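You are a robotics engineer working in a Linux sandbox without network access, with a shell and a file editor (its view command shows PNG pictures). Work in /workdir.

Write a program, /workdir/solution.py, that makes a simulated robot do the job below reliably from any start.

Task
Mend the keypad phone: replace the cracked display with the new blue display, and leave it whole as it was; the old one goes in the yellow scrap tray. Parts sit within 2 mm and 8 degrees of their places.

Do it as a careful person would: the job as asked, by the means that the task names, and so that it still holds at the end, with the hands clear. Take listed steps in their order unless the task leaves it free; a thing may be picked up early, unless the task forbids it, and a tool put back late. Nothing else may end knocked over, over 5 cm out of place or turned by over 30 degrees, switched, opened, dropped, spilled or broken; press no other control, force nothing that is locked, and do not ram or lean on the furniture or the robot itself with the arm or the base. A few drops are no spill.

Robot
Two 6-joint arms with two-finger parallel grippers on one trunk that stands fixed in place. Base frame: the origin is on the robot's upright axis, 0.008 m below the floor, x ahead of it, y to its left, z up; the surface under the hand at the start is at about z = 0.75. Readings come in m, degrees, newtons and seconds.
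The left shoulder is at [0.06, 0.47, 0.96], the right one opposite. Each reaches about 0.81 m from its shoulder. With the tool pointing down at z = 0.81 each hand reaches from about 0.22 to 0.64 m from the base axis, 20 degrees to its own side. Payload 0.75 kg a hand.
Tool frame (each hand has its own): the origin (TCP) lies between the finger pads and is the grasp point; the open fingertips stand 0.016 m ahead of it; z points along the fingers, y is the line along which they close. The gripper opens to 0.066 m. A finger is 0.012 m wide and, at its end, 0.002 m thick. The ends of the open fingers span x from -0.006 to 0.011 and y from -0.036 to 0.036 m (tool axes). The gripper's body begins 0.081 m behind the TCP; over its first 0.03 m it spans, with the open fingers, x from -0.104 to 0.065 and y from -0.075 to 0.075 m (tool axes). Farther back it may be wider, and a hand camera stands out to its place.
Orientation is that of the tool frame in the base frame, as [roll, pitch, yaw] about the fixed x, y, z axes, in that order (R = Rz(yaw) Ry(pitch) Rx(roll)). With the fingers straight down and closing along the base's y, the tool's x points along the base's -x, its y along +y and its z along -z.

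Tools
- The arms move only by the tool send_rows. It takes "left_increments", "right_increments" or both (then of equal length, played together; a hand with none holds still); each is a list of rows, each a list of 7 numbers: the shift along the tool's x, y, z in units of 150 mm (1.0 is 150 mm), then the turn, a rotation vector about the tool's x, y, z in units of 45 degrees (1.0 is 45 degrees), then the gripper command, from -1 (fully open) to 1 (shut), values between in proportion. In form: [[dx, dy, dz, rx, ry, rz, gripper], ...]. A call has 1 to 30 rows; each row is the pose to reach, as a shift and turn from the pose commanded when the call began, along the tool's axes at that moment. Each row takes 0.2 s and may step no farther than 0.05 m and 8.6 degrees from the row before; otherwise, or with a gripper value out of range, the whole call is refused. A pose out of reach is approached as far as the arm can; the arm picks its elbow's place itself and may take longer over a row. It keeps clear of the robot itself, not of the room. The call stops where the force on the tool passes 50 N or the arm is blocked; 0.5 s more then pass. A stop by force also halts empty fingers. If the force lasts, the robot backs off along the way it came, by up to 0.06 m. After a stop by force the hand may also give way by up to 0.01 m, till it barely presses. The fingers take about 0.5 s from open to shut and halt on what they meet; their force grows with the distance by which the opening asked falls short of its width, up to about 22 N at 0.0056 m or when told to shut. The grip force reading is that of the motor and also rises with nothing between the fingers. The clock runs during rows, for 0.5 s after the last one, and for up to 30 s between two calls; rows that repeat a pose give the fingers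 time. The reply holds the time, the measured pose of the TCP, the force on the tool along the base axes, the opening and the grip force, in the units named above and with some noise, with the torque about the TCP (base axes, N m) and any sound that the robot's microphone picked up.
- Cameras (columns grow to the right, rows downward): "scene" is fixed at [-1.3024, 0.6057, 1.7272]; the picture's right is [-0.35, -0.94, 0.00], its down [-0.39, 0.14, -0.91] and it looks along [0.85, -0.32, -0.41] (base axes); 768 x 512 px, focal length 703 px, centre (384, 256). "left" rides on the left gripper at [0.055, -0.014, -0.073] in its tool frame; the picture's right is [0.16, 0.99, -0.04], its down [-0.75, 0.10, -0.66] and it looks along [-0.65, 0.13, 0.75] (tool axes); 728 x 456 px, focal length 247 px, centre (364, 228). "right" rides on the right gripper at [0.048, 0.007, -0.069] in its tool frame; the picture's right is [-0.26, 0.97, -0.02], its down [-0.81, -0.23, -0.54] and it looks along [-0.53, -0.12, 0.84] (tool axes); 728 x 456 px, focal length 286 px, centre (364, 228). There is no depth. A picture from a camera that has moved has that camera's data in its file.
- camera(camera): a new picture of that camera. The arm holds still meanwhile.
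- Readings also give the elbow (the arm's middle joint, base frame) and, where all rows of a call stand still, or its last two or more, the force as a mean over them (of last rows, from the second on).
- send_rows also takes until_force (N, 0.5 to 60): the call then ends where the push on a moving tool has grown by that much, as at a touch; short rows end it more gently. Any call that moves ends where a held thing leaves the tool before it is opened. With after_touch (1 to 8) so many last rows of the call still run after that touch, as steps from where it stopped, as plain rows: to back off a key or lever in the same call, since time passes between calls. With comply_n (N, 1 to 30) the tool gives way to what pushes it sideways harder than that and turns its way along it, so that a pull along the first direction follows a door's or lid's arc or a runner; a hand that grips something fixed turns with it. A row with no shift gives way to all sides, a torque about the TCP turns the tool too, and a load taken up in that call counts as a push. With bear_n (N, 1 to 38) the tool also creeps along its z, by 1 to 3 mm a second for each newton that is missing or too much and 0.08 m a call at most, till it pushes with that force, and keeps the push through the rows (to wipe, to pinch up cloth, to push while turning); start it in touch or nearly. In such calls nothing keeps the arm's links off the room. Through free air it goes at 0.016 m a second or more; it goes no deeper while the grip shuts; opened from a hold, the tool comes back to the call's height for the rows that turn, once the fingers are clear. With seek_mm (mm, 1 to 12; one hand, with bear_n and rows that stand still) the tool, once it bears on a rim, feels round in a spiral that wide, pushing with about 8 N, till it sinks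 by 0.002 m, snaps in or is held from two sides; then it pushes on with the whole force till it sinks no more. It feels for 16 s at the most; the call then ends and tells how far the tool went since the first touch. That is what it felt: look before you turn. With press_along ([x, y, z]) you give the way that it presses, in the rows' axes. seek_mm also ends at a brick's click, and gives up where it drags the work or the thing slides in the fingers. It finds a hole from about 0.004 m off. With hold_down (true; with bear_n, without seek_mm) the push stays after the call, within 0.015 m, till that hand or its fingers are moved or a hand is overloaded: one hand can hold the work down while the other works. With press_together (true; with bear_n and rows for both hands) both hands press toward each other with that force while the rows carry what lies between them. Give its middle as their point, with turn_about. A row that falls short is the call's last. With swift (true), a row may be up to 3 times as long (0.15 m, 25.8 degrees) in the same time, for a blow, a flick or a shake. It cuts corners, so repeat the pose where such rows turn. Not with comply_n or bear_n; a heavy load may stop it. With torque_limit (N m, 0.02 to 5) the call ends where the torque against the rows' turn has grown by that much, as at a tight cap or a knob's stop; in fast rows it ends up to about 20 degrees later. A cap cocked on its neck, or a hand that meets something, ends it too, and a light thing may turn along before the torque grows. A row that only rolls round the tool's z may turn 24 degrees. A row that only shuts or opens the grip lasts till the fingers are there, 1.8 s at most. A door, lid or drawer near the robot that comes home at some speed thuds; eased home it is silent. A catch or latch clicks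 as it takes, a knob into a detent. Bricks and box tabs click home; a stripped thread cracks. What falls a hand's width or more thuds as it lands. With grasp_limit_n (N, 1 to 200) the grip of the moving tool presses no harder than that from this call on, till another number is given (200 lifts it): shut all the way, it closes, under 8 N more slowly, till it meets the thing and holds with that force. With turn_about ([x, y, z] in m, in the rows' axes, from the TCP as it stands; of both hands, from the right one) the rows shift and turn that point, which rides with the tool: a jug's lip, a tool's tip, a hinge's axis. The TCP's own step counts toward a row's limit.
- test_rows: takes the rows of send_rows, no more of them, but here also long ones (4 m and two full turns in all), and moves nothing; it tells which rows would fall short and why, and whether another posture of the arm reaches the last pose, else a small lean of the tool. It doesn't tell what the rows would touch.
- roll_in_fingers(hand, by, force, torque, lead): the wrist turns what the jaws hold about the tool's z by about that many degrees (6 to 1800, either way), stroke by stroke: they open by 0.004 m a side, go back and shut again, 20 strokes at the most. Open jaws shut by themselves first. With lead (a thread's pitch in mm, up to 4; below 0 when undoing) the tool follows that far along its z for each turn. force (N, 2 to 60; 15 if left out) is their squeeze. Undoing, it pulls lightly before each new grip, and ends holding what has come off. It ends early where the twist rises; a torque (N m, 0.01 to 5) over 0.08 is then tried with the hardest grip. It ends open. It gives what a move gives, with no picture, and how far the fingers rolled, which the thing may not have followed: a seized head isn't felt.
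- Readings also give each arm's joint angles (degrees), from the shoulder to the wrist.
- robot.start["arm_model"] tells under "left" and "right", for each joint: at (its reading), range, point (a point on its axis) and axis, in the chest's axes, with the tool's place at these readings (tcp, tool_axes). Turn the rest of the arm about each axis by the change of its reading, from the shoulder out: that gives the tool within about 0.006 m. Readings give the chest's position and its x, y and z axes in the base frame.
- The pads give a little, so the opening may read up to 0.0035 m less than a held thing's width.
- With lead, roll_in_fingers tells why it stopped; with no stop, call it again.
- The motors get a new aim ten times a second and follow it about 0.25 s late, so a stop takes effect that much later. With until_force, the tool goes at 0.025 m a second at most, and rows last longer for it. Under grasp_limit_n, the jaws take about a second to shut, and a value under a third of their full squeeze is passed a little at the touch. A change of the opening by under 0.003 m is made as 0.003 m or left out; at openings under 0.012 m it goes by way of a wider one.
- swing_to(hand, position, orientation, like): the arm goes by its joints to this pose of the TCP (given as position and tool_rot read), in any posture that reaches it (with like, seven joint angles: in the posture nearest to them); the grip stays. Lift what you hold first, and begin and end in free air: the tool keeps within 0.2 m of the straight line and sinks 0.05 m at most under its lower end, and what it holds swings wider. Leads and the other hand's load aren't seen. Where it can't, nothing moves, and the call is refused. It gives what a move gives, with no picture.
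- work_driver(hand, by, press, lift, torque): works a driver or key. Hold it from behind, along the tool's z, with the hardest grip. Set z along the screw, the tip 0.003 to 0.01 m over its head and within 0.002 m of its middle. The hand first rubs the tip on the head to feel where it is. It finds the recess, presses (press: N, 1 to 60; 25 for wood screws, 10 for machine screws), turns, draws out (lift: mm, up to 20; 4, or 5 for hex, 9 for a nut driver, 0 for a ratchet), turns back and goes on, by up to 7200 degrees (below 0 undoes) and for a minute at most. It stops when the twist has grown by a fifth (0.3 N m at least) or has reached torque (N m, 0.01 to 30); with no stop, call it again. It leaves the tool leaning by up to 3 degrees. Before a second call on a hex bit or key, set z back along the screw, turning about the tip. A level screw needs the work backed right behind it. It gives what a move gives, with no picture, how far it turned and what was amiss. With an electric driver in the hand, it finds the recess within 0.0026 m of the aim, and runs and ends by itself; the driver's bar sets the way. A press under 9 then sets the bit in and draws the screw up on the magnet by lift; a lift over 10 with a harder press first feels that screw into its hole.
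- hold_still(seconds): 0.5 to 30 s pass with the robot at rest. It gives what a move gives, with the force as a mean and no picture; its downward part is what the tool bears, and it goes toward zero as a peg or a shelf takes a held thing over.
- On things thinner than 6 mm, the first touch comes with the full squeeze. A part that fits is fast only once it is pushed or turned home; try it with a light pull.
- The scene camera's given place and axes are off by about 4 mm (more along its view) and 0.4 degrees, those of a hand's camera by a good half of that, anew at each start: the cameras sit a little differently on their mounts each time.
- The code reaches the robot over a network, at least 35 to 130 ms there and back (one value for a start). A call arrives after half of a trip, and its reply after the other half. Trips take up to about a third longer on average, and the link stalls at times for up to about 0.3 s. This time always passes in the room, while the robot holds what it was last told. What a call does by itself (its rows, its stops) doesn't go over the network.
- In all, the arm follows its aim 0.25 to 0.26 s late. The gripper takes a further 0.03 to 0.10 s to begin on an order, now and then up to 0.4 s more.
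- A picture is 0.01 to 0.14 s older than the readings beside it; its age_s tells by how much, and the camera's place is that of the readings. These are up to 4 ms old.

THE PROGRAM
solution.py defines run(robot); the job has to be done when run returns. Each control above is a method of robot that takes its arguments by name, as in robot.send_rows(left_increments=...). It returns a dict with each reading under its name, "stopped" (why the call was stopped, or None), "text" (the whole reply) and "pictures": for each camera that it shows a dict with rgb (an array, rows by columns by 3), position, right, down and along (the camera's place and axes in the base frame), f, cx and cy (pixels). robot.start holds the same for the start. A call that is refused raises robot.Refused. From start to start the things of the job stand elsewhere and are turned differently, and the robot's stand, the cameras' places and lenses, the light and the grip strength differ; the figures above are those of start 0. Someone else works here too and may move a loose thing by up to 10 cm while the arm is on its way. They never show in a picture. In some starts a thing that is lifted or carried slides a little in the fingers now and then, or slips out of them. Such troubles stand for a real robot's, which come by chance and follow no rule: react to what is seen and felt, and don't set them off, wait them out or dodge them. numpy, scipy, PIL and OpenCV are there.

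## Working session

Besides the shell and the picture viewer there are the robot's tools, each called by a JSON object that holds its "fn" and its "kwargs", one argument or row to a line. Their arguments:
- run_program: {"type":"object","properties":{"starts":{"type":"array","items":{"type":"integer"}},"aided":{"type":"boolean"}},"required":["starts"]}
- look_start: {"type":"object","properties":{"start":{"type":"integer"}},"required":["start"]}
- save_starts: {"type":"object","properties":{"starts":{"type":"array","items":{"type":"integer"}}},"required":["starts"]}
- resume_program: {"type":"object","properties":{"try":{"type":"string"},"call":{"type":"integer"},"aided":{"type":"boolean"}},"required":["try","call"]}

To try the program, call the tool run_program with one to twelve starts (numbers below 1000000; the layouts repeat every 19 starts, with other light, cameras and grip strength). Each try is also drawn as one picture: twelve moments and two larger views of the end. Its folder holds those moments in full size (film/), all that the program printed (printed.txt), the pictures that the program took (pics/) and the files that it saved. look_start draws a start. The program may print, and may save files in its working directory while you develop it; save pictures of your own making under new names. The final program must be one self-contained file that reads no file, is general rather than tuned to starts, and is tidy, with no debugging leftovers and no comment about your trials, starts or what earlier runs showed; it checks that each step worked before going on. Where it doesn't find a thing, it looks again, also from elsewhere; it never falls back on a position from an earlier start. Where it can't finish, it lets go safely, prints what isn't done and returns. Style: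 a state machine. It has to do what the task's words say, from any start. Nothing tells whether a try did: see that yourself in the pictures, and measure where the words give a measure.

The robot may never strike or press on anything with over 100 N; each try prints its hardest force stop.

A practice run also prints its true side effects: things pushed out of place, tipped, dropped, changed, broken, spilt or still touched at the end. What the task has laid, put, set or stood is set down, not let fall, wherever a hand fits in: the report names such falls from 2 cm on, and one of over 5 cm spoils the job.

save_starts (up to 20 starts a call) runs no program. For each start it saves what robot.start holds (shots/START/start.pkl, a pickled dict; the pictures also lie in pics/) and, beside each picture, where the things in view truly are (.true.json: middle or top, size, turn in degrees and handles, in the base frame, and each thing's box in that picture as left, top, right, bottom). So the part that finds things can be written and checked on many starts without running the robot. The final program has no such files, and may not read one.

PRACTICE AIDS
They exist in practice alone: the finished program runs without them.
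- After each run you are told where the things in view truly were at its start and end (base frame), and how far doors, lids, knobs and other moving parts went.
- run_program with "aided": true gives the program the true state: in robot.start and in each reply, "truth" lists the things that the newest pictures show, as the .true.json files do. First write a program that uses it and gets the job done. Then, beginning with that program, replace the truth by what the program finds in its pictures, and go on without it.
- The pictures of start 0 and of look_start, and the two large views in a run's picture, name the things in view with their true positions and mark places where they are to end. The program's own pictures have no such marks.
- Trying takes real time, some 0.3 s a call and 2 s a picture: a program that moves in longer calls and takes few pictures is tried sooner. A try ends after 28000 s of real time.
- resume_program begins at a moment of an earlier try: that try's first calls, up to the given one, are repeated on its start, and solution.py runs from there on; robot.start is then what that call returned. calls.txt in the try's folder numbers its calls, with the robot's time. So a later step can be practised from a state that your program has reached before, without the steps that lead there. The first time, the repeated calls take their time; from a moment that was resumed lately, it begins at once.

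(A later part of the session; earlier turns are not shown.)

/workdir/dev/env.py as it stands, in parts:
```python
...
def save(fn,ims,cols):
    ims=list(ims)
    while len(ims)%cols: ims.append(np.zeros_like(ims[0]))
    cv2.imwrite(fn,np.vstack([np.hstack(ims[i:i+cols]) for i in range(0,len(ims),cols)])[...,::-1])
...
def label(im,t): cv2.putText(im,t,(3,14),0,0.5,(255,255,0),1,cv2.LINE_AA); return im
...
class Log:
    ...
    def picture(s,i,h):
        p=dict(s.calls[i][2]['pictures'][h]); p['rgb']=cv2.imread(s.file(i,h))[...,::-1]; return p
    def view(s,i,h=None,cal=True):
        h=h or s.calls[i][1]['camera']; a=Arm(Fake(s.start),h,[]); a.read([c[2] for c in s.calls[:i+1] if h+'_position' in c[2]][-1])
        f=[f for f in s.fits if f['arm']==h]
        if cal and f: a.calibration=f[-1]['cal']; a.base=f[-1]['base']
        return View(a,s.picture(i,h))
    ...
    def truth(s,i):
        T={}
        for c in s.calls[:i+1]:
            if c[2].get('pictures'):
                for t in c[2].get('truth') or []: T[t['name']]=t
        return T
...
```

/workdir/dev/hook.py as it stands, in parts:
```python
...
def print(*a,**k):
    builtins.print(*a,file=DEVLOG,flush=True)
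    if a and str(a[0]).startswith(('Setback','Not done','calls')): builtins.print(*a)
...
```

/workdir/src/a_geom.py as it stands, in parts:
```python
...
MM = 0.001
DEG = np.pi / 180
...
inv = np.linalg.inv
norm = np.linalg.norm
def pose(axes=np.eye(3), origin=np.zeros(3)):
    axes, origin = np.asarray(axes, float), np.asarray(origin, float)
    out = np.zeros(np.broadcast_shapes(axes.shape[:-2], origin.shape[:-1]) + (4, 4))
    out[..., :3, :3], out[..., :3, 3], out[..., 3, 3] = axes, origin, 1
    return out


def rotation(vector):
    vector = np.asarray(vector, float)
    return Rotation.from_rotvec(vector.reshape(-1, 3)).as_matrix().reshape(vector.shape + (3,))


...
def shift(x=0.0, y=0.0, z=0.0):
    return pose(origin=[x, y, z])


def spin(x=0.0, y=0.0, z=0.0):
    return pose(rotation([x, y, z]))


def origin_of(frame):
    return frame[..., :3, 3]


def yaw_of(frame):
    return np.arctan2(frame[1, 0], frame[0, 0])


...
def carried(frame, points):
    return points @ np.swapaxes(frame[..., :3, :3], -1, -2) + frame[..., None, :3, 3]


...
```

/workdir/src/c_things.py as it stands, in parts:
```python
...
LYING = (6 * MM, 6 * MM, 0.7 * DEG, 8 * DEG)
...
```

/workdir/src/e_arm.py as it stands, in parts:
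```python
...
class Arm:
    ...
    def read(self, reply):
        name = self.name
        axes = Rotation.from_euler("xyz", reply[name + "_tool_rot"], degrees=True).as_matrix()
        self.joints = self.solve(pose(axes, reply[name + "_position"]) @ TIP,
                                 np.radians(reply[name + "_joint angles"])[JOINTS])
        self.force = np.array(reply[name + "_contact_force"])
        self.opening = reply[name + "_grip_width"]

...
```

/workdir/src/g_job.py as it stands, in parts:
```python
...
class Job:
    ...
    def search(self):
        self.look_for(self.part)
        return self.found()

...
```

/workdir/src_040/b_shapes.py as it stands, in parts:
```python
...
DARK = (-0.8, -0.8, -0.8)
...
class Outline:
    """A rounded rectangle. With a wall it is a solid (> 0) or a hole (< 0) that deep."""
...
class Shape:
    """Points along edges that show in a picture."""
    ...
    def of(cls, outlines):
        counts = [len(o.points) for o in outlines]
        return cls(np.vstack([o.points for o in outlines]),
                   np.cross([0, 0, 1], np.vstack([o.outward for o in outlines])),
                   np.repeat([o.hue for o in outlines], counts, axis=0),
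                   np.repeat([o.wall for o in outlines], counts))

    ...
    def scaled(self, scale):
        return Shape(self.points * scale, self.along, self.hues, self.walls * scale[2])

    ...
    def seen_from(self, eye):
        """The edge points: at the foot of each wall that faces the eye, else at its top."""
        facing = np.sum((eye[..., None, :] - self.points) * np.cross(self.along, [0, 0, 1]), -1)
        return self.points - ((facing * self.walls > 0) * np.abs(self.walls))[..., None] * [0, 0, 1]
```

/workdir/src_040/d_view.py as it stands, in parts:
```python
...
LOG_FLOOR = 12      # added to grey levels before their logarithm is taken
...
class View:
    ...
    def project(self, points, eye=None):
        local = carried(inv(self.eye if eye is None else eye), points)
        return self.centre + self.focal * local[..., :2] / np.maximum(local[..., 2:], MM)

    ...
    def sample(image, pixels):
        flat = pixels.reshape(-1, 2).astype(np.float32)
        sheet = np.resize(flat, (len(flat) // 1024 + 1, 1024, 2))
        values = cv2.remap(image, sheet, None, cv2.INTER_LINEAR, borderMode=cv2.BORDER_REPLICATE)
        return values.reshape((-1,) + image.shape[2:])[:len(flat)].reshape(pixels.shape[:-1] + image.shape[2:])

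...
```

{"fn": "run_program", "kwargs": {
  "starts": [134,135,136,137,138,139,140,141],
  "aided": true
}}

```text
start 134: the program ran to its end; ended at 355 s after 498 calls; force stops 0; side effects: none; picture: runs/041_start134/film.png
truly, at the start (base frame, m): new blue display middle [0.503, -0.13, 0.761], turned -80.0 degrees; white keypad middle [0.444, 0.073, 0.766], turned -89.0 degrees; keypad phone body middle [0.475, 0.073, 0.758], turned -89.0 degrees; red front cover middle [0.475, 0.073, 0.767], turned -89.0 degrees; cracked display middle [0.498, 0.074, 0.764], turned -89.0 degrees; scrap top [0.494, 0.24, 0.748], turned -91.0 degrees; yellow scrap tray middle [0.494, 0.24, 0.756], turned -91.0 degrees; blue processor board middle [0.486, 0.413, 0.76], turned -148.0 degrees; yellow screen adapter middle [0.442, 0.483, 0.762], turned -148.0 degrees; green radio board middle [0.551, 0.454, 0.76], turned -148.0 degrees; fixture parts board middle [0.475, 0.504, 0.751], turned -148.0 degrees; spare part board middle [0.504, -0.132, 0.751], turned -88.0 degrees; brass thumb nut middle [0.4, 0.55, 0.759], turned -148.0 degrees; red power adapter middle [0.507, 0.524, 0.762], turned -148.0 degrees
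truly, at the end (base frame, m): new blue display middle [0.503, -0.13, 0.761], turned -80.0 degrees; gold mesh receiver middle [0.433, 0.246, 0.748], turned -89.0 degrees; white keypad middle [0.35, 0.104, 0.749], turned -89.0 degrees; keypad phone body middle [0.475, 0.073, 0.758], turned -89.0 degrees; steel display clamp middle [0.407, 0.246, 0.746], turned -90.0 degrees; red front cover middle [0.373, 0.179, 0.748], turned -89.0 degrees; cracked display middle [0.498, 0.074, 0.764], turned -89.0 degrees; scrap top [0.494, 0.24, 0.748], turned -91.0 degrees; yellow scrap tray middle [0.494, 0.24, 0.756], turned -91.0 degrees; blue processor board middle [0.486, 0.413, 0.76], turned -148.0 degrees; yellow screen adapter middle [0.442, 0.483, 0.762], turned -148.0 degrees; green radio board middle [0.551, 0.454, 0.76], turned -148.0 degrees; fixture parts board middle [0.475, 0.504, 0.751], turned -148.0 degrees; red power adapter middle [0.507, 0.524, 0.762], turned -148.0 degrees; brass thumb nut middle [0.4, 0.55, 0.759], turned -148.0 degrees; brass thumb nut middle [0.465, 0.59, 0.759], turned -148.0 degrees
Setback: dropped
calls 499 pictures 43 real s 304

start 135: the program ran to its end; ended at 374 s after 527 calls; force stops 0; side effects: none; picture: runs/041_start135/film.png
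truly, at the start (base frame, m): new blue display middle [0.382, -0.184, 0.69], turned 92.0 degrees; white keypad middle [0.357, -0.025, 0.697], turned -97.0 degrees; keypad phone body middle [0.386, -0.028, 0.689], turned -97.0 degrees; steel display clamp middle [0.409, -0.031, 0.696], turned -97.0 degrees; red front cover middle [0.386, -0.028, 0.698], turned -97.0 degrees; cracked display middle [0.406, -0.031, 0.695], turned -97.0 degrees; scrap top [0.423, 0.126, 0.679], turned -87.0 degrees; spare part board middle [0.386, -0.181, 0.681], turned -92.0 degrees; yellow scrap tray middle [0.423, 0.126, 0.686], turned -87.0 degrees; yellow screen adapter middle [0.413, 0.35, 0.691], turned -108.0 degrees; leaflet middle [0.632, -0.02, 0.795], turned -102.0 degrees; blue processor board middle [0.492, 0.325, 0.689], turned -108.0 degrees; brass thumb nut middle [0.338, 0.374, 0.689], turned -108.0 degrees; fixture parts board middle [0.423, 0.382, 0.681], turned -108.0 degrees; red power adapter middle [0.433, 0.412, 0.691], turned -108.0 degrees; green radio board middle [0.511, 0.387, 0.689], turned -108.0 degrees
truly, at the end (base frame, m): new blue display middle [0.382, -0.184, 0.69], turned 92.0 degrees; gold mesh receiver middle [0.414, -0.115, 0.678], turned -54.0 degrees; white keypad middle [0.269, -0.027, 0.68], turned -91.0 degrees; keypad phone body middle [0.386, -0.028, 0.689], turned -97.0 degrees; steel display clamp middle [0.362, -0.093, 0.686], turned -90.0 degrees; red front cover middle [0.283, -0.11, 0.679], turned -106.0 degrees; cracked display middle [0.406, -0.031, 0.695], turned -97.0 degrees; scrap top [0.423, 0.126, 0.679], turned -87.0 degrees; spare part board middle [0.386, -0.181, 0.681], turned -92.0 degrees; leaflet middle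 [0.632, -0.02, 0.795], turned -102.0 degrees; brass thumb nut middle [0.338, 0.374, 0.689], turned -108.0 degrees; yellow scrap tray middle [0.423, 0.126, 0.686], turned -87.0 degrees; yellow screen adapter middle [0.413, 0.35, 0.691], turned -108.0 degrees; brass thumb nut middle [0.358, 0.436, 0.689], turned -108.0 degrees; red power adapter middle [0.433, 0.412, 0.691], turned -108.0 degrees; fixture parts board middle [0.423, 0.382, 0.681], turned -108.0 degrees
Setback: dropped
calls 528 pictures 41 real s 321

start 136: the program ran to its end; ended at 347 s after 494 calls; force stops 0; side effects: none; picture: runs/041_start136/film.png
truly, at the start (base frame, m): new blue display middle [0.397, -0.268, 0.699], turned -62.0 degrees; white keypad middle [0.409, -0.084, 0.705], turned -96.0 degrees; keypad phone body middle [0.437, -0.087, 0.698], turned -96.0 degrees; steel display clamp middle [0.46, -0.09, 0.704], turned -96.0 degrees; red front cover middle [0.437, -0.087, 0.705], turned -96.0 degrees; cracked display middle [0.457, -0.09, 0.703], turned -96.0 degrees; scrap top [0.494, 0.075, 0.689], turned -98.0 degrees; spare part board middle [0.397, -0.265, 0.691], turned -85.0 degrees; yellow scrap tray middle [0.494, 0.075, 0.695], turned -98.0 degrees; yellow screen adapter middle [0.446, 0.274, 0.7], turned -103.0 degrees; brass thumb nut middle [0.379, 0.289, 0.698], turned -103.0 degrees; blue processor board middle [0.518, 0.258, 0.698], turned -103.0 degrees; fixture parts board middle [0.454, 0.308, 0.691], turned -103.0 degrees; red power adapter middle [0.461, 0.34, 0.7], turned -103.0 degrees; brass thumb nut middle [0.393, 0.355, 0.698], turned -103.0 degrees; green radio board middle [0.532, 0.324, 0.698], turned -103.0 degrees
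truly, at the end (base frame, m): new blue display middle [0.397, -0.268, 0.699], turned -62.0 degrees; gold mesh receiver middle [0.521, -0.159, 0.687], turned -53.0 degrees; keypad phone body middle [0.437, -0.087, 0.698], turned -96.0 degrees; steel display clamp middle [0.479, -0.163, 0.687], turned -93.0 degrees; cracked display middle [0.458, -0.089, 0.703], turned -96.0 degrees; scrap top [0.494, 0.075, 0.689], turned -98.0 degrees; spare part board middle [0.397, -0.265, 0.691], turned -85.0 degrees; leaflet middle [0.687, -0.082, 0.802], turned -99.0 degrees; yellow scrap tray middle [0.494, 0.075, 0.695], turned -98.0 degrees; brass thumb nut middle [0.393, 0.355, 0.698], turned -103.0 degrees; brass thumb nut middle [0.379, 0.289, 0.698], turned -103.0 degrees; red power adapter middle [0.461, 0.34, 0.7], turned -103.0 degrees; yellow screen adapter middle [0.446, 0.274, 0.7], turned -103.0 degrees; fixture parts board middle [0.454, 0.308, 0.691], turned -103.0 degrees; green radio board middle [0.532, 0.324, 0.698], turned -103.0 degrees; blue processor board middle [0.518, 0.258, 0.698], turned -103.0 degrees
Setback: dropped
calls 495 pictures 41 real s 293

start 137: the program ran to its end; ended at 357 s after 522 calls; force stops 0; side effects: none; picture: runs/041_start137/film.png
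truly, at the start (base frame, m): new blue display middle [0.508, 0.267, 0.766], turned -78.0 degrees; white keypad middle [0.441, 0.093, 0.773], turned -87.0 degrees; keypad phone body middle [0.471, 0.094, 0.765], turned -87.0 degrees; steel display clamp middle [0.495, 0.095, 0.773], turned -87.0 degrees; red front cover middle [0.471, 0.094, 0.774], turned -87.0 degrees; cracked display middle [0.493, 0.095, 0.771], turned -87.0 degrees; scrap top [0.439, -0.102, 0.755], turned -63.0 degrees; spare part board middle [0.51, 0.268, 0.757], turned -60.0 degrees; yellow screen adapter middle [0.454, 0.479, 0.768], turned -88.0 degrees; brass thumb nut middle [0.374, 0.477, 0.766], turned -88.0 degrees; yellow scrap tray middle [0.439, -0.102, 0.762], turned -63.0 degrees; blue processor board middle [0.538, 0.482, 0.766], turned -88.0 degrees; fixture parts board middle [0.453, 0.516, 0.757], turned -88.0 degrees; red power adapter middle [0.452, 0.551, 0.768], turned -88.0 degrees; brass thumb nut middle [0.371, 0.548, 0.766], turned -88.0 degrees; leaflet middle [0.7, 0.171, 0.877], turned -85.0 degrees
truly, at the end (base frame, m): new blue display middle [0.508, 0.267, 0.766], turned -78.0 degrees; gold mesh receiver middle [0.443, 0.246, 0.757], turned -171.0 degrees; white keypad middle [0.347, 0.118, 0.755], turned -91.0 degrees; keypad phone body middle [0.471, 0.094, 0.765], turned -87.0 degrees; steel display clamp middle [0.431, 0.234, 0.758], turned -91.0 degrees; red front cover middle [0.4, 0.194, 0.755], turned -91.0 degrees; cracked display middle [0.493, 0.095, 0.771], turned -87.0 degrees; scrap top [0.439, -0.102, 0.755], turned -63.0 degrees; spare part board middle [0.51, 0.268, 0.757], turned -60.0 degrees; yellow screen adapter middle [0.454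, 0.479, 0.768], turned -88.0 degrees; brass thumb nut middle [0.374, 0.477, 0.766], turned -88.0 degrees; leaflet middle [0.7, 0.171, 0.877], turned -85.0 degrees; blue processor board middle [0.538, 0.482, 0.766], turned -88.0 degrees; fixture parts board middle [0.453, 0.516, 0.757], turned -88.0 degrees; red power adapter middle [0.452, 0.551, 0.768], turned -88.0 degrees; brass thumb nut middle [0.371, 0.548, 0.766], turned -88.0 degrees
Setback: dropped
calls 523 pictures 41 real s 314

start 138: the program ran to its end; ended at 397 s after 560 calls; force stops 0; side effects: none; picture: runs/041_start138/film.png
truly, at the start (base frame, m): new blue display middle [0.442, -0.316, 0.77], turned -106.0 degrees; gold mesh receiver middle [0.471, -0.111, 0.78], turned -92.0 degrees; white keypad middle [0.388, -0.109, 0.779], turned -92.0 degrees; keypad phone body middle [0.419, -0.11, 0.771], turned -92.0 degrees; steel display clamp middle [0.444, -0.11, 0.778], turned -92.0 degrees; red front cover middle [0.419, -0.11, 0.78], turned -92.0 degrees; cracked display middle [0.441, -0.11, 0.777], turned -92.0 degrees; scrap top [0.473, 0.061, 0.758], turned -75.0 degrees; yellow scrap tray middle [0.473, 0.061, 0.766], turned -75.0 degrees; spare part board middle [0.447, -0.315, 0.761], turned -111.0 degrees; brass thumb nut middle [0.364, 0.277, 0.769], turned -89.0 degrees; leaflet middle [0.643, -0.206, 0.899], turned -91.0 degrees; yellow screen adapter middle [0.442, 0.278, 0.772], turned -89.0 degrees; fixture parts board middle [0.441, 0.319, 0.761], turned -89.0 degrees; blue processor board middle [0.525, 0.28, 0.769], turned -89.0 degrees; brass thumb nut middle [0.362, 0.357, 0.769], turned -89.0 degrees
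truly, at the end (base frame, m): new blue display middle [0.442, -0.316, 0.77], turned -106.0 degrees; gold mesh receiver middle [0.371, -0.115, 0.777], turned -91.0 degrees; white keypad middle [0.442, -0.207, 0.76], turned -90.0 degrees; keypad phone body middle [0.419, -0.11, 0.771], turned -92.0 degrees; steel display clamp middle [0.388, -0.114, 0.781], turned -91.0 degrees; red front cover middle [0.339, -0.214, 0.759], turned -90.0 degrees; cracked display middle [0.442, -0.11, 0.777], turned -92.0 degrees; scrap top [0.473, 0.061, 0.758], turned -75.0 degrees; brass thumb nut middle [0.362, 0.357, 0.769], turned -89.0 degrees; yellow scrap tray middle [0.473, 0.061, 0.766], turned -75.0 degrees; brass thumb nut middle [0.364, 0.277, 0.769], turned -89.0 degrees; spare part board middle [0.447, -0.315, 0.761], turned -111.0 degrees; red power adapter middle [0.441, 0.358, 0.772], turned -89.0 degrees; yellow screen adapter middle [0.442, 0.278, 0.772], turned -89.0 degrees; fixture parts board middle [0.441, 0.319, 0.761], turned -89.0 degrees; leaflet middle [0.643, -0.206, 0.899], turned -91.0 degrees
Setback: dropped
calls 561 pictures 41 real s 339

start 139: the program ran to its end; ended at 371 s after 513 calls; force stops 0; side effects: none; picture: runs/041_start139/film.png
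truly, at the start (base frame, m): new blue display middle [0.333, -0.042, 0.676], turned -117.0 degrees; white keypad middle [0.335, 0.093, 0.682], turned -88.0 degrees; keypad phone body middle [0.362, 0.094, 0.674], turned -88.0 degrees; steel display clamp middle [0.385, 0.095, 0.681], turned -88.0 degrees; red front cover middle [0.362, 0.094, 0.683], turned -88.0 degrees; cracked display middle [0.383, 0.095, 0.68], turned -88.0 degrees; scrap top [0.366, 0.276, 0.665], turned -85.0 degrees; spare part board middle [0.339, -0.043, 0.667], turned -102.0 degrees; leaflet middle [0.544, -0.026, 0.786], turned -88.0 degrees; blue processor board middle [0.385, 0.481, 0.675], turned -88.0 degrees; yellow scrap tray middle [0.366, 0.276, 0.672], turned -85.0 degrees; yellow screen adapter middle [0.314, 0.479, 0.676], turned -88.0 degrees; green radio board middle [0.383, 0.552, 0.675], turned -88.0 degrees; fixture parts board middle [0.312, 0.515, 0.667], turned -88.0 degrees; red power adapter middle [0.311, 0.55, 0.676], turned -88.0 degrees; leaflet middle [0.585, 0.718, 0.786], turned -88.0 degrees
truly, at the end (base frame, m): new blue display middle [0.333, -0.042, 0.676], turned -117.0 degrees; gold mesh receiver middle [0.322, 0.258, 0.664], turned 104.0 degrees; keypad phone body middle [0.362, 0.094, 0.674], turned -88.0 degrees; steel display clamp middle [0.282, 0.254, 0.663], turned -91.0 degrees; red front cover middle [0.262, 0.189, 0.665], turned -90.0 degrees; cracked display middle [0.383, 0.095, 0.68], turned -88.0 degrees; scrap top [0.366, 0.276, 0.665], turned -85.0 degrees; yellow scrap tray middle [0.366, 0.276, 0.672], turned -85.0 degrees; yellow screen adapter middle [0.314, 0.479, 0.676], turned -88.0 degrees; blue processor board middle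 [0.385, 0.481, 0.675], turned -88.0 degrees; fixture parts board middle [0.312, 0.515, 0.667], turned -88.0 degrees; spare part board middle [0.339, -0.043, 0.667], turned -102.0 degrees; green radio board middle [0.383, 0.552, 0.675], turned -88.0 degrees; leaflet middle [0.544, -0.026, 0.786], turned -88.0 degrees; board test fixture middle [0.334, 0.686, 0.685], turned -68.0 degrees
Setback: dropped
calls 514 pictures 43 real s 301

start 140: the program ran to its end; ended at 380 s after 491 calls; force stops 0; side effects: none; picture: runs/041_start140/film.png
truly, at the start (base frame, m): new blue display middle [0.404, -0.278, 0.714], turned 137.0 degrees; white keypad middle [0.444, -0.082, 0.72], turned -89.0 degrees; keypad phone body middle [0.472, -0.082, 0.713], turned -89.0 degrees; steel display clamp middle [0.495, -0.081, 0.719], turned -89.0 degrees; red front cover middle [0.472, -0.082, 0.72], turned -89.0 degrees; cracked display middle [0.492, -0.081, 0.718], turned -89.0 degrees; scrap top [0.488, 0.056, 0.703], turned -100.0 degrees; spare part board middle [0.408, -0.282, 0.705], turned -55.0 degrees; yellow scrap tray middle [0.488, 0.056, 0.71], turned -100.0 degrees; brass thumb nut middle [0.387, 0.255, 0.714], turned -88.0 degrees; yellow screen adapter middle [0.461, 0.257, 0.715], turned -88.0 degrees; brass thumb nut middle [0.384, 0.332, 0.714], turned -88.0 degrees; fixture parts board middle [0.46, 0.296, 0.706], turned -88.0 degrees; blue processor board middle [0.539, 0.259, 0.714], turned -88.0 degrees; red power adapter middle [0.459, 0.334, 0.715], turned -88.0 degrees; green radio board middle [0.536, 0.336, 0.714], turned -88.0 degrees
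truly, at the end (base frame, m): new blue display middle [0.404, -0.278, 0.714], turned 137.0 degrees; gold mesh receiver middle [0.437, -0.094, 0.718], turned 137.0 degrees; white keypad middle [0.451, -0.175, 0.704], turned -91.0 degrees; keypad phone body middle [0.472, -0.082, 0.713], turned -89.0 degrees; steel display clamp middle [0.376, -0.088, 0.707], turned -90.0 degrees; red front cover middle [0.356, -0.167, 0.703], turned -106.0 degrees; cracked display middle [0.493, -0.081, 0.718], turned -89.0 degrees; scrap top [0.488, 0.056, 0.703], turned -100.0 degrees; yellow scrap tray middle [0.488, 0.056, 0.71], turned -100.0 degrees; spare part board middle [0.408, -0.282, 0.705], turned -55.0 degrees; brass thumb nut middle [0.384, 0.332, 0.714], turned -88.0 degrees; brass thumb nut middle [0.387, 0.255, 0.714], turned -88.0 degrees; red power adapter middle [0.459, 0.334, 0.715], turned -88.0 degrees; yellow screen adapter middle [0.461, 0.257, 0.715], turned -88.0 degrees; fixture parts board middle [0.46, 0.296, 0.706], turned -88.0 degrees; leaflet middle [0.744, -0.014, 0.817], turned -88.0 degrees
Setback: dropped
calls 492 pictures 42 real s 317

start 141: the program ran to its end; ended at 351 s after 538 calls; force stops 0; side effects: none; picture: runs/041_start141/film.png
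truly, at the start (base frame, m): new blue display middle [0.455, -0.248, 0.731], turned 53.0 degrees; white keypad middle [0.379, -0.068, 0.74], turned -93.0 degrees; keypad phone body middle [0.41, -0.07, 0.732], turned -93.0 degrees; steel display clamp middle [0.435, -0.071, 0.74], turned -93.0 degrees; red front cover middle [0.41, -0.07, 0.741], turned -93.0 degrees; cracked display middle [0.432, -0.071, 0.738], turned -93.0 degrees; scrap top [0.436, 0.105, 0.72], turned -108.0 degrees; spare part board middle [0.457, -0.246, 0.722], turned -133.0 degrees; yellow scrap tray middle [0.436, 0.105, 0.727], turned -108.0 degrees; brass thumb nut middle [0.347, 0.355, 0.731], turned -72.0 degrees; yellow screen adapter middle [0.42, 0.379, 0.733], turned -72.0 degrees; leaflet middle [0.735, -0.018, 0.863], turned -94.0 degrees; brass thumb nut middle [0.323, 0.427, 0.731], turned -72.0 degrees; fixture parts board middle [0.407, 0.416, 0.722], turned -72.0 degrees; blue processor board middle [0.496, 0.404, 0.732], turned -72.0 degrees
truly, at the end (base frame, m): new blue display middle [0.455, -0.248, 0.731], turned 53.0 degrees; gold mesh receiver middle [0.319, -0.047, 0.718], turned -166.0 degrees; white keypad middle [0.284, -0.09, 0.721], turned -92.0 degrees; keypad phone body middle [0.41, -0.07, 0.732], turned -93.0 degrees; steel display clamp middle [0.279, -0.019, 0.718], turned -94.0 degrees; red front cover middle [0.341, -0.174, 0.72], turned -91.0 degrees; cracked display middle [0.433, -0.071, 0.738], turned -93.0 degrees; scrap top [0.436, 0.105, 0.72], turned -108.0 degrees; yellow scrap tray middle [0.436, 0.105, 0.727], turned -108.0 degrees; brass thumb nut middle [0.347, 0.355, 0.731], turned -72.0 degrees; spare part board middle [0.457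, -0.246, 0.722], turned -133.0 degrees; brass thumb nut middle [0.323, 0.427, 0.731], turned -72.0 degrees; yellow screen adapter middle [0.42, 0.379, 0.733], turned -72.0 degrees; red power adapter middle [0.396, 0.451, 0.733], turned -72.0 degrees; fixture parts board middle [0.407, 0.416, 0.722], turned -72.0 degrees; blue processor board middle [0.496, 0.404, 0.732], turned -72.0 degrees
Setback: dropped
calls 539 pictures 42 real s 311
```

```bash
cd /workdir
cat > dev/t54.py <<'E'
exec(open('/workdir/dev/env.py').read())
ims=[]
for r in sorted(glob.glob('/workdir/runs/041*/log.pkl')):
    L=Log(r.split('/')[-2]); T=L.truth(10**5); R=T['gold mesh receiver']; print(r[-16:-8],R['tilt'],R['foot_top_z'],T['steel display clamp']['tilt'],R['size'],L.d['snaps'][max(L.d['snaps'])]['job']['scale'])
    for i in L.cams[-4:-2]:
        v=L.view(i); p=v.project(np.array([R['centre']]))[0]; h=75;k=330/2/h
        M=np.array([[-k,0,165+k*p[0]],[0,-k,165+k*p[1]]])
        ims.append(label(cv2.warpAffine(np.ascontiguousarray(L.picture(i,v.arm.name)['rgb']),M,(330,330),flags=cv2.INTER_CUBIC),'%s %d'%(r[-11:-8],R['tilt'])))
save('/workdir/tmp/m0.png',ims,4)
E
python dev/t54.py
```

```text
start134 0 [0.745, 0.75] 0 [0.016, 0.007, 0.005] [0.989 0.989 0.89 ]
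start135 90 [0.675, 0.681] 2 [0.015, 0.006, 0.005] [0.902 0.902 0.853]
start136 180 [0.685, 0.69] 0 [0.015, 0.006, 0.005] [0.894 0.894 0.779]
start137 146 [0.75, 0.764] 14 [0.015, 0.007, 0.006] [0.953 0.953 0.911]
start138 0 [0.774, 0.78] 4 [0.016, 0.007, 0.006] [0.983 0.983 0.982]
start139 90 [0.661, 0.667] 0 [0.014, 0.006, 0.005] [0.881 0.881 0.847]
start140 180 [0.715, 0.72] 10 [0.014, 0.006, 0.005] [0.878 0.878 0.786]
start141 180 [0.715, 0.721] 0 [0.016, 0.007, 0.006] [0.977 0.977 0.986]<string>:34: DeprecationWarning: Pickle, copy, and deepcopy support will be removed from itertools in Python 3.14.
```

View /workdir/tmp/m0.png

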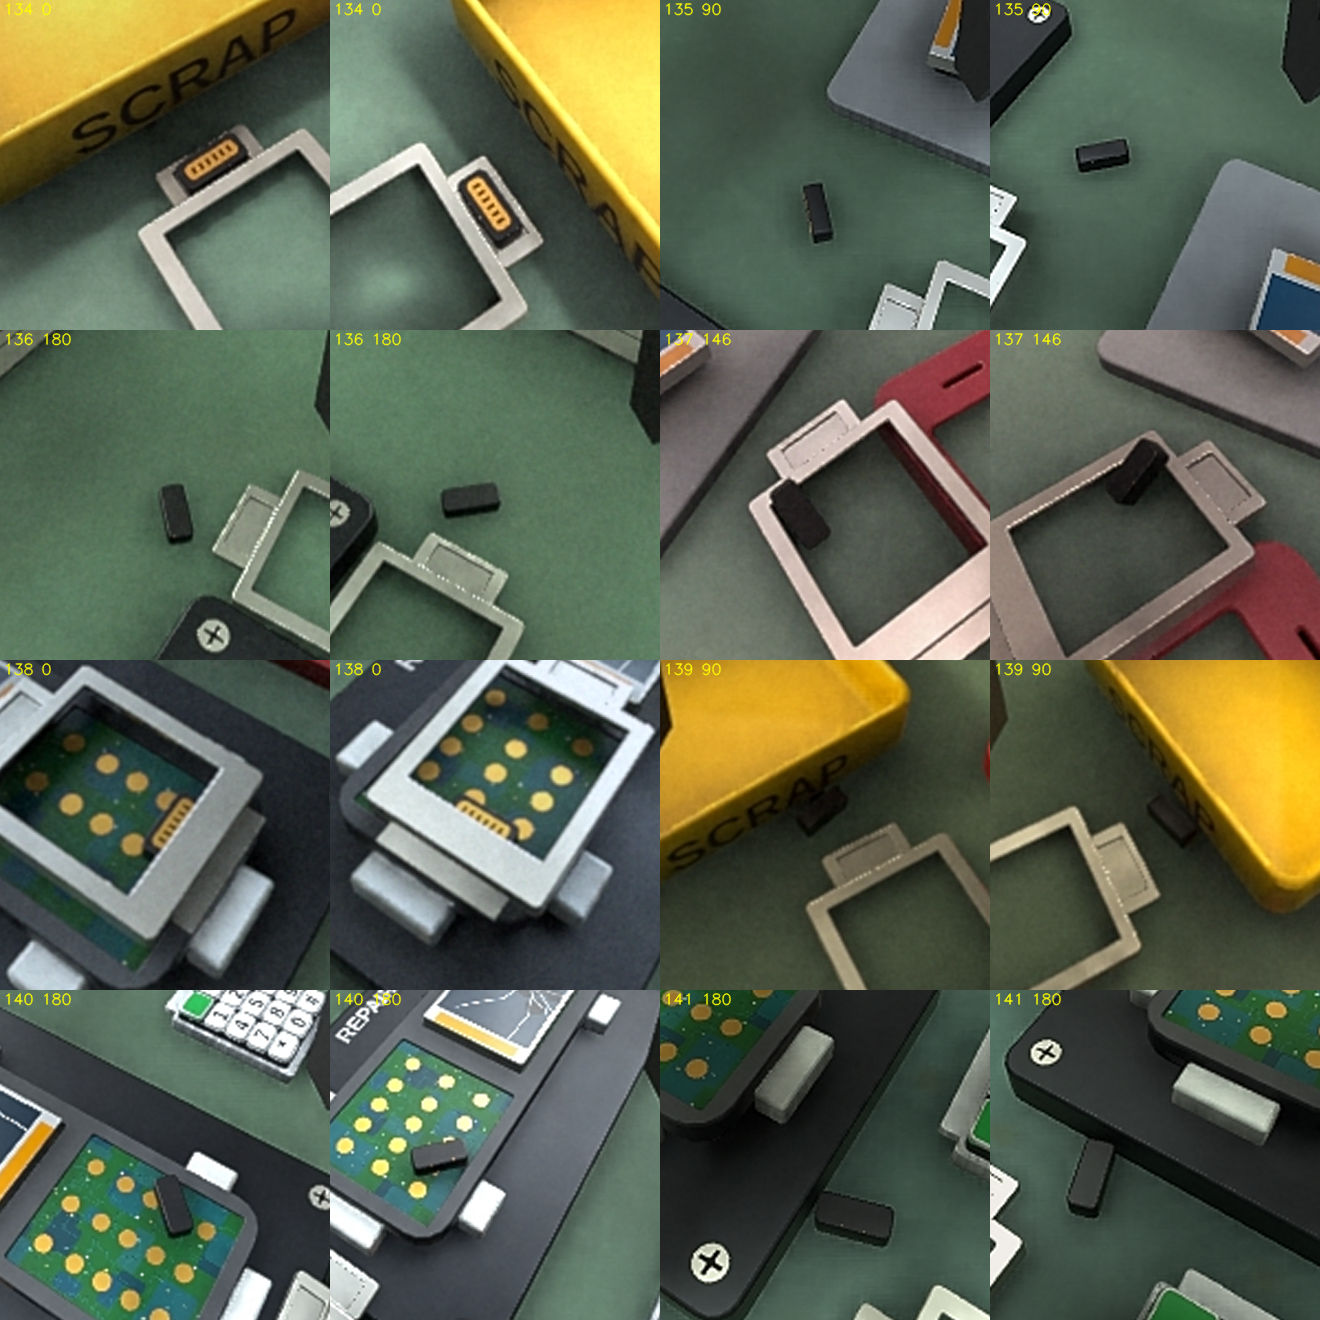

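```bash
cd /workdir && cat > dev/t55.py <<'E'
exec(open('/workdir/dev/env.py').read())
import multiprocessing as mp,collections
cv2.setNumThreads(1); truths=lambda *a:None
D=[]
for r,ii in [('038_start120',[584]),('038_start121',[736,498]),('038_start123',[660,915])]+[('041_start%d'%s,None) for s in (135,136,139,140,141)]:
    L=Log(r); S=L.d['snaps']; j=S[max(S)]['job']
    for i in ii or L.cams[-7:]:
        v=L.view(i); t=L.truth(ii and i or 10**5)['gold mesh receiver']
        if v.sample(v.clear,v.project(np.array([t['centre']])))[0]>0.9: D.append((r[-3:],i,v,t,j))
def one(var):
    hue,keyhue,dims=var; out=[]
    for r,i,v,t,j in D:
        sc=j['scale']; sh=Shape.of([Outline(0,0,0,dims[0],dims[1],dims[3],hue,dims[2])]).scaled(sc)
        s=v.search(sh,(keyhue,np.zeros(3),9*MM),j['table'][1]+6.3*MM*sc[2]+np.array([0,10,20,30])*MM,np.array(t['centre'])+[0.02,0.02,0],0.11,LYING)
        ok=norm(np.diff(v.project(np.array([t['centre'],origin_of(s.frame)-[0,0,0.003]])),axis=0))<5 and abs(np.sin(yaw_of(s.frame)-(t['yaw']+90)*DEG))<0.25
        out.append((ok,s.matched))
    o=np.array(out); return var,int(o[:,0].sum()),len(o),np.percentile(o[o[:,0]>0,1],[0,25,50]),np.sort(o[o[:,0]==0,1])[-4:],''.join('+' if k else '.' for k in o[:,0])
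if __name__=='__main__':
    V=eval(sys.argv[1])
    for r in mp.Pool(2).imap(one,V): print(*r,flush=True)
E
time python dev/t55.py "[(h,h,(6.6,16.3,6.6,1)) for h in [DARK,BLACK,(2,-3,0),(1.5,-3.5,1.5),(2,-4.5,2),(1,-3,1),(2,-4,2),(3,-6,2)]]"
```

```text
<string>:34: DeprecationWarning: Pickle, copy, and deepcopy support will be removed from itertools in Python 3.14.
multiprocessing.pool.RemoteTraceback: 
"""
Traceback (most recent call last):
  File "/workdir/dev/t55.py", line 17, in one
    o=np.array(out); return var,int(o[:,0].sum()),len(o),np.percentile(o[o[:,0]>0,1],[0,25,50]),np.sort(o[o[:,0]==0,1])[-4:],''.join('+' if k else '.' for k in o[:,0])
                                                         ~~~~~~~~~~~~~^^^^^^^^^^^^^^^^^^^^^^^^^
IndexError: index -1 is out of bounds for axis 0 with size 0
"""

The above exception was the direct cause of the following exception:

Traceback (most recent call last):
  File "/workdir/dev/t55.py", line 20, in <module>
    for r in mp.Pool(2).imap(one,V): print(*r,flush=True)
             ~~~~~~~~~~~~~~~^^^^^^^
IndexError: index -1 is out of bounds for axis 0 with size 0

real	1m8.520s
user	2m3.565s
sys	0m8.632s
```

```bash
cd /workdir && python - <<'E'
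s=open('dev/t55.py').read()
s=s.replace("        if v.sample(v.clear","        b=L.truth(10**5)['keypad phone body']; t=dict(t); t['centre']=carried(j['phone']@inv(shift(*b['centre'][:2],b['foot_top_z'][1])@spin(z=(b['yaw']+90)*DEG)),np.array([t['centre']]))[0]\n        if v.sample(v.clear")
s=s.replace("<5 and","<8 and").replace("np.percentile(o[o[:,0]>0,1],","np.percentile(np.r_[o[o[:,0]>0,1],1],")
open('dev/t55.py','w').write(s)
E
time python -W ignore dev/t55.py "[(h,h,(6.6,16.3,6.6,1)) for h in [DARK,BLACK,(2,-3,0),(1.5,-3.5,1.5),(1,-3,1),(3,-6,2)]]" 2>&1 | tail -8
```

```text
((-0.8, -0.8, -0.8), (-0.8, -0.8, -0.8), (6.6, 16.3, 6.6, 1)) 11 40 [0.95 1.   1.  ] [0.889 0.9   0.9   0.9  ] .....+++++.+++.+++......................
((1.0, -2.5, 0.0), (1.0, -2.5, 0.0), (6.6, 16.3, 6.6, 1)) 15 40 [0.9 1.  1. ] [0.85 0.85 0.9  0.9 ] ....++++++.+++.+++...........+++........
((2, -3, 0), (2, -3, 0), (6.6, 16.3, 6.6, 1)) 12 40 [0.9 1.  1. ] [0.85 0.85 0.9  1.  ] .....+++++.+...+++.........+.++.........
((1.5, -3.5, 1.5), (1.5, -3.5, 1.5), (6.6, 16.3, 6.6, 1)) 6 40 [0.85  0.975 1.   ] [0.882 0.882 0.9   0.95 ] ........++.+....+............++.........
((1, -3, 1), (1, -3, 1), (6.6, 16.3, 6.6, 1)) 13 40 [0.95 1.   1.  ] [0.882 0.9   0.9   1.   ] .....+++++.++..+++.........+.++.........
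((3, -6, 2), (3, -6, 2), (6.6, 16.3, 6.6, 1)) 18 40 [0.9  0.95 1.  ] [0.85 0.9  0.9  0.95] .....+++++++...+++++....+....++++...+...
real	2m58.904s
user	5m26.140s
sys	0m21.245s
```

```bash
cd /workdir && python - <<'E'
s=open('dev/t55.py').read()
s=s.replace("def one(var):","""def blacks(v,a=0.55,b=0.1):
    red,green,blue=np.moveaxis(cv2.blur(v.log,(3,3)),-1,0)
    mat=(green-red>np.percentile(green-red,85)-0.05)&(v.clear>0)
    tint=np.median((green-red)[mat])
    black=(green-red<a*tint)&(red-np.minimum(green,blue)<0.3)&(v.log[...,1]<np.median(green[mat])+b)
    w=copy.copy(v); w.rgb=cv2.GaussianBlur(np.float32(cv2.morphologyEx(np.uint8(black),cv2.MORPH_OPEN,np.ones((3,3),np.uint8))),(0,0),0.8)[...,None]*np.float32([-40]*3)+100; w.log=np.log(w.rgb+LOG_FLOOR)
    return w
def one(var):""")
s=s.replace("hue,keyhue,dims=var;","hue=keyhue=DARK; dims=(6.6,16.3,6.6,1);").replace("s=v.search(","s=blacks(v,*var).search(")
s=s.replace("    V=eval","""    ims=[]
    for r,i,v,t,j in D[:5]+D[5::7]+D[8::7]:
        p=v.project(np.array([t['centre']]))[0]; h=90;k=220/2/h; M=np.array([[-k,0,110+k*p[0]],[0,-k,110+k*p[1]]])
        ims+=[cv2.warpAffine(np.uint8(w.rgb),M,(220,220)) for w in (v,blacks(v))]
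    save('/workdir/tmp/m0.png',ims,6)
    V=eval""")
open('dev/t56.py','w').write(s)
E
time python -W ignore dev/t56.py "[(0.55,0.1),(0.55,-0.15),(0.4,0),(0.7,-0.1)]" 2>&1 | tail -8
```

```text
(0.55, 0.1) 13 40 [0.75  0.8   0.875] [0.85 0.85 0.85 0.9 ] ........+.+....+.++.+..++......++.+.+.+.
(0.55, -0.15) 13 40 [0.45  0.762 0.875] [0.85  0.875 0.9   0.95 ] ........+.++...+.++....++......++.+.+.+.
(0.4, 0) 7 40 [0.75  0.838 0.875] [0.85 0.9  0.9  0.9 ] ....................+...++......+.+..++.
(0.7, -0.1) 14 40 [0.45 0.75 0.8 ] [0.85 0.9  0.9  0.95] ........+.+++.+++++.+..........++.+.+...
real	1m0.462s
user	1m47.154s
sys	0m5.730s
```

View /workdir/tmp/m0.png

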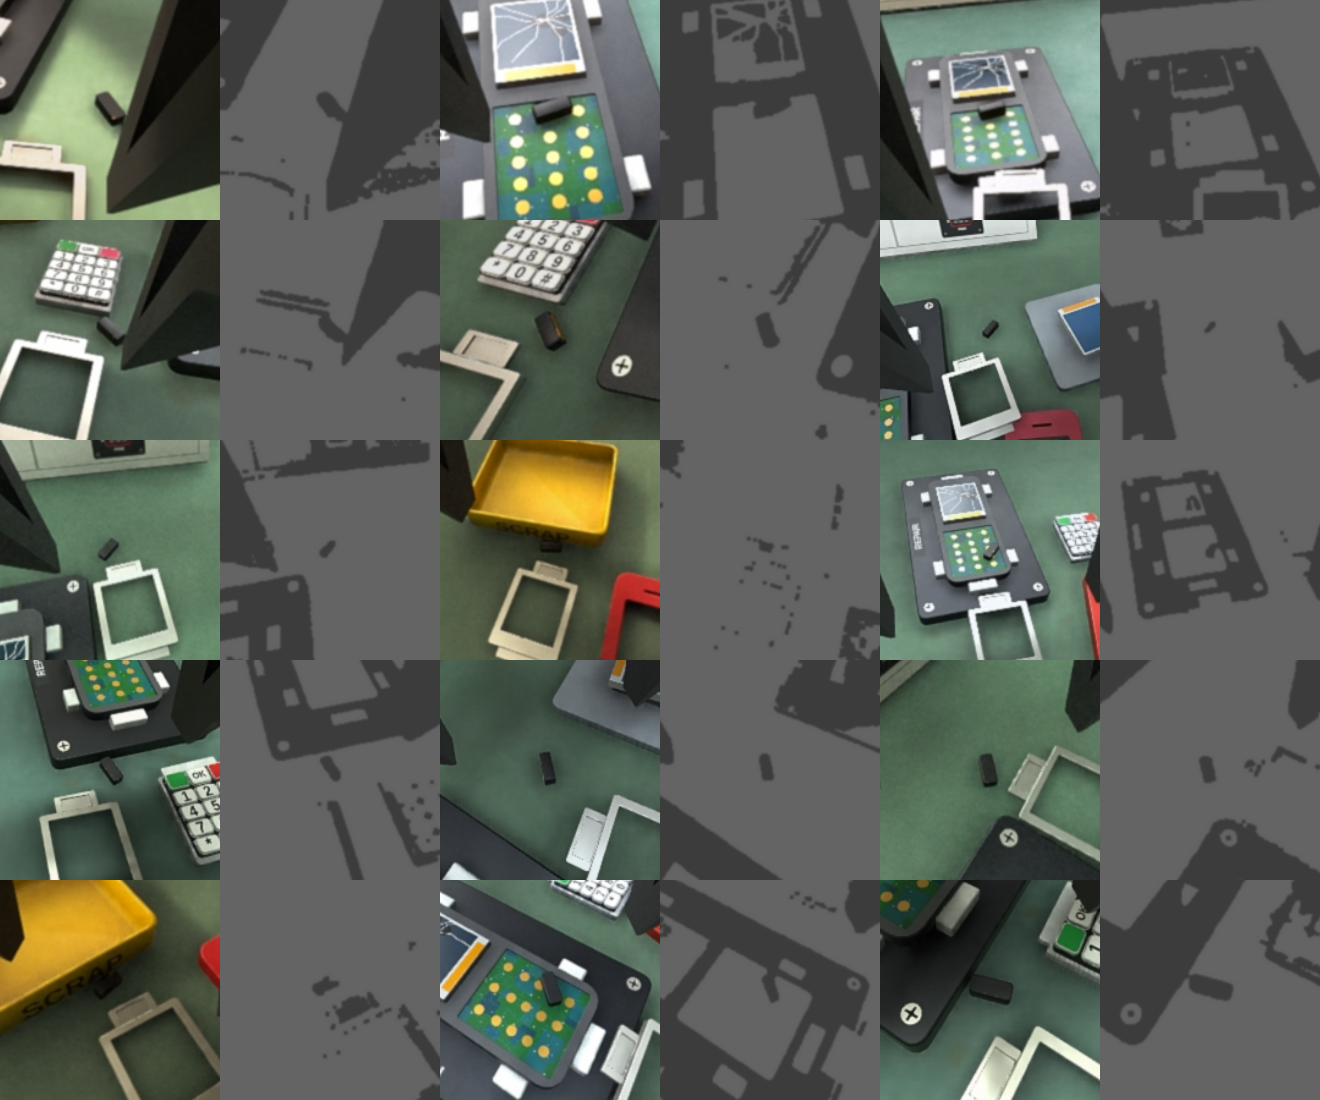

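```bash
cd /workdir && python - <<'E'
s=open('dev/t55.py').read()
s=s[:s.index("def one(var):")]+'''
def one(var):
    k,cap,q,m=var; out=[]
    inside=np.stack(np.mgrid[-2:3:2,-6:7:3,:1],-1).reshape(-1,3)*MM; inside=np.vstack([inside,inside[5:10]-[0,0,0.004]])
    for r,i,v,t,j in D:
        sc=j['scale']; ring=Shape.of([Outline(0,0,0,6.6+2*m,16.3+2*m,2,DARK,6.6)]).scaled(sc)
        lg=cv2.blur(v.log,(2,2)); black=-lg.max(-1)-k*np.ptp(cv2.blur(v.log,(3,3)),axis=-1)
        near=np.array(t['centre'])+[0.02,0.02,0]
        g=np.stack(np.mgrid[-60:61,-60:61,:3],-1).reshape(-1,3)*[1.5,1.5,9]*MM+[near[0],near[1],j['table'][1]+6.6*MM*sc[2]]
        top=cv2.morphologyEx(black,cv2.MORPH_TOPHAT,np.ones((21,21),np.uint8))*v.clear
        g=g[v.sample(cv2.erode(top,np.ones((3,3))),v.project(g))>0.15]
        F=pose(rotation(np.arange(0,180,12)[:,None]*[0,0,DEG]),g[:,None]).reshape(-1,4,4)
        a=np.percentile(v.sample(black,v.project(carried(F,inside*sc))),q,axis=-1)
        eye=inv(F)@v.eye; P=v.project(ring.seen_from(origin_of(eye)),eye)
        sco=(np.clip(a[:,None]-v.sample(black,P),-0.1,cap)*v.sample(v.clear,P)).mean(-1)/cap
        f=F[sco.argmax()]
        ok=norm(np.diff(v.project(np.array([t['centre'],origin_of(f)-[0,0,0.003]])),axis=0))<8 and abs(np.sin(yaw_of(f)-(t['yaw']+90)*DEG))<0.35
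        out.append((ok,sco.max(),len(F)))
    o=np.array(out); return var,int(o[:,0].sum()),len(o),np.percentile(np.r_[o[o[:,0]>0,1],1],[0,25,50]),np.sort(o[o[:,0]==0,1])[-4:],''.join('+' if k else '.' for k in o[:,0]),o[:,2].mean()
'''+s[s.index("if __name__"):]
open('dev/t57.py','w').write(s)
E
time python -W ignore dev/t57.py "[(1.5,0.4,10,2),(0,0.3,10,2),(3,0.5,10,2),(1.5,0.25,0,2)]" 2>&1 | tail -8
```

```text
(1.5, 0.4, 10, 2) 22 40 [0.874 0.958 1.   ] [0.964 0.978 1.    1.   ] .+...++++++++++++++..++.....+++++....... 89409.0
(0, 0.3, 10, 2) 17 40 [0.801 1.    1.   ] [0.99  0.991 1.    1.   ] .+...++++++++++++++..........+.+........ 85704.75
(3, 0.5, 10, 2) 21 40 [0.831 0.976 1.   ] [0.939 0.955 0.964 1.   ] .....++++++++++++++...+....++++++....... 94542.0
(1.5, 0.25, 0, 2) 26 40 [0.817 0.965 1.   ] [0.941 0.953 0.954 0.984] .++..++++++++++++++.+++.+..++++++....... 89409.0
real	0m34.820s
user	0m58.879s
sys	0m7.390s
```

```bash
cd /workdir && python - <<'E'
s=open('dev/t57.py').read()
s=s.replace("k,cap,q,m=var;","k,cap,q,m,c2,w=var;")
s=s.replace("        f=F[sco.argmax()]","""        gr=cv2.blur(v.log[...,1]-v.log[...,0],(3,3)); b=v.sample(gr,v.project(carried(F,inside*sc))).mean(-1)
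        sco=(1-w)*sco+w*(np.clip(v.sample(gr,P)-np.maximum(b[:,None],-0.1),-0.1,c2)*v.sample(v.clear,P)).mean(-1)/c2
        f=F[sco.argmax()]""")
open('dev/t57.py','w').write(s)
E
time python -W ignore dev/t57.py "[(1.5,0.3,0,2,0.15,0.5),(1.5,0.3,0,2,0.1,0.3),(2,0.4,0,2,0.2,0.5),(1.5,0.3,0,1.5,0.15,0.5),(0,0.2,0,2,0.15,0.5),(1.5,0.3,0,2,0.15,1)]" 2>&1 | tail -8
```

```text
(1.5, 0.3, 0, 2, 0.15, 0.5) 38 40 [0.466 0.787 0.855] [0.446 0.471] +++.+++++++++++++++++++++.++++++++++++++ 89409.0
(1.5, 0.3, 0, 2, 0.1, 0.3) 36 40 [0.645 0.799 0.898] [0.487 0.549 0.574 0.589] +++..++++++++++++++++++.+.++++++++++++++ 89409.0
(2, 0.4, 0, 2, 0.2, 0.5) 38 40 [0.405 0.733 0.81 ] [0.432 0.444] +++.+++++++++++++++++++++.++++++++++++++ 92483.25
(1.5, 0.3, 0, 1.5, 0.15, 0.5) 38 40 [0.459 0.767 0.85 ] [0.444 0.466] +++.+++++++++++++++++++++.++++++++++++++ 89409.0
(0, 0.2, 0, 2, 0.15, 0.5) 33 40 [0.426 0.742 0.844] [0.551 0.567 0.654 0.667] +++.++++++++++++++++.+.++.+++++++++++... 85704.75
(1.5, 0.3, 0, 2, 0.15, 1) 18 40 [0.526 0.64  0.963] [1. 1. 1. 1.] ....+.+.+..++++++++++++++.+............. 89409.0
real	1m6.544s
user	1m52.968s
sys	0m13.372s
```

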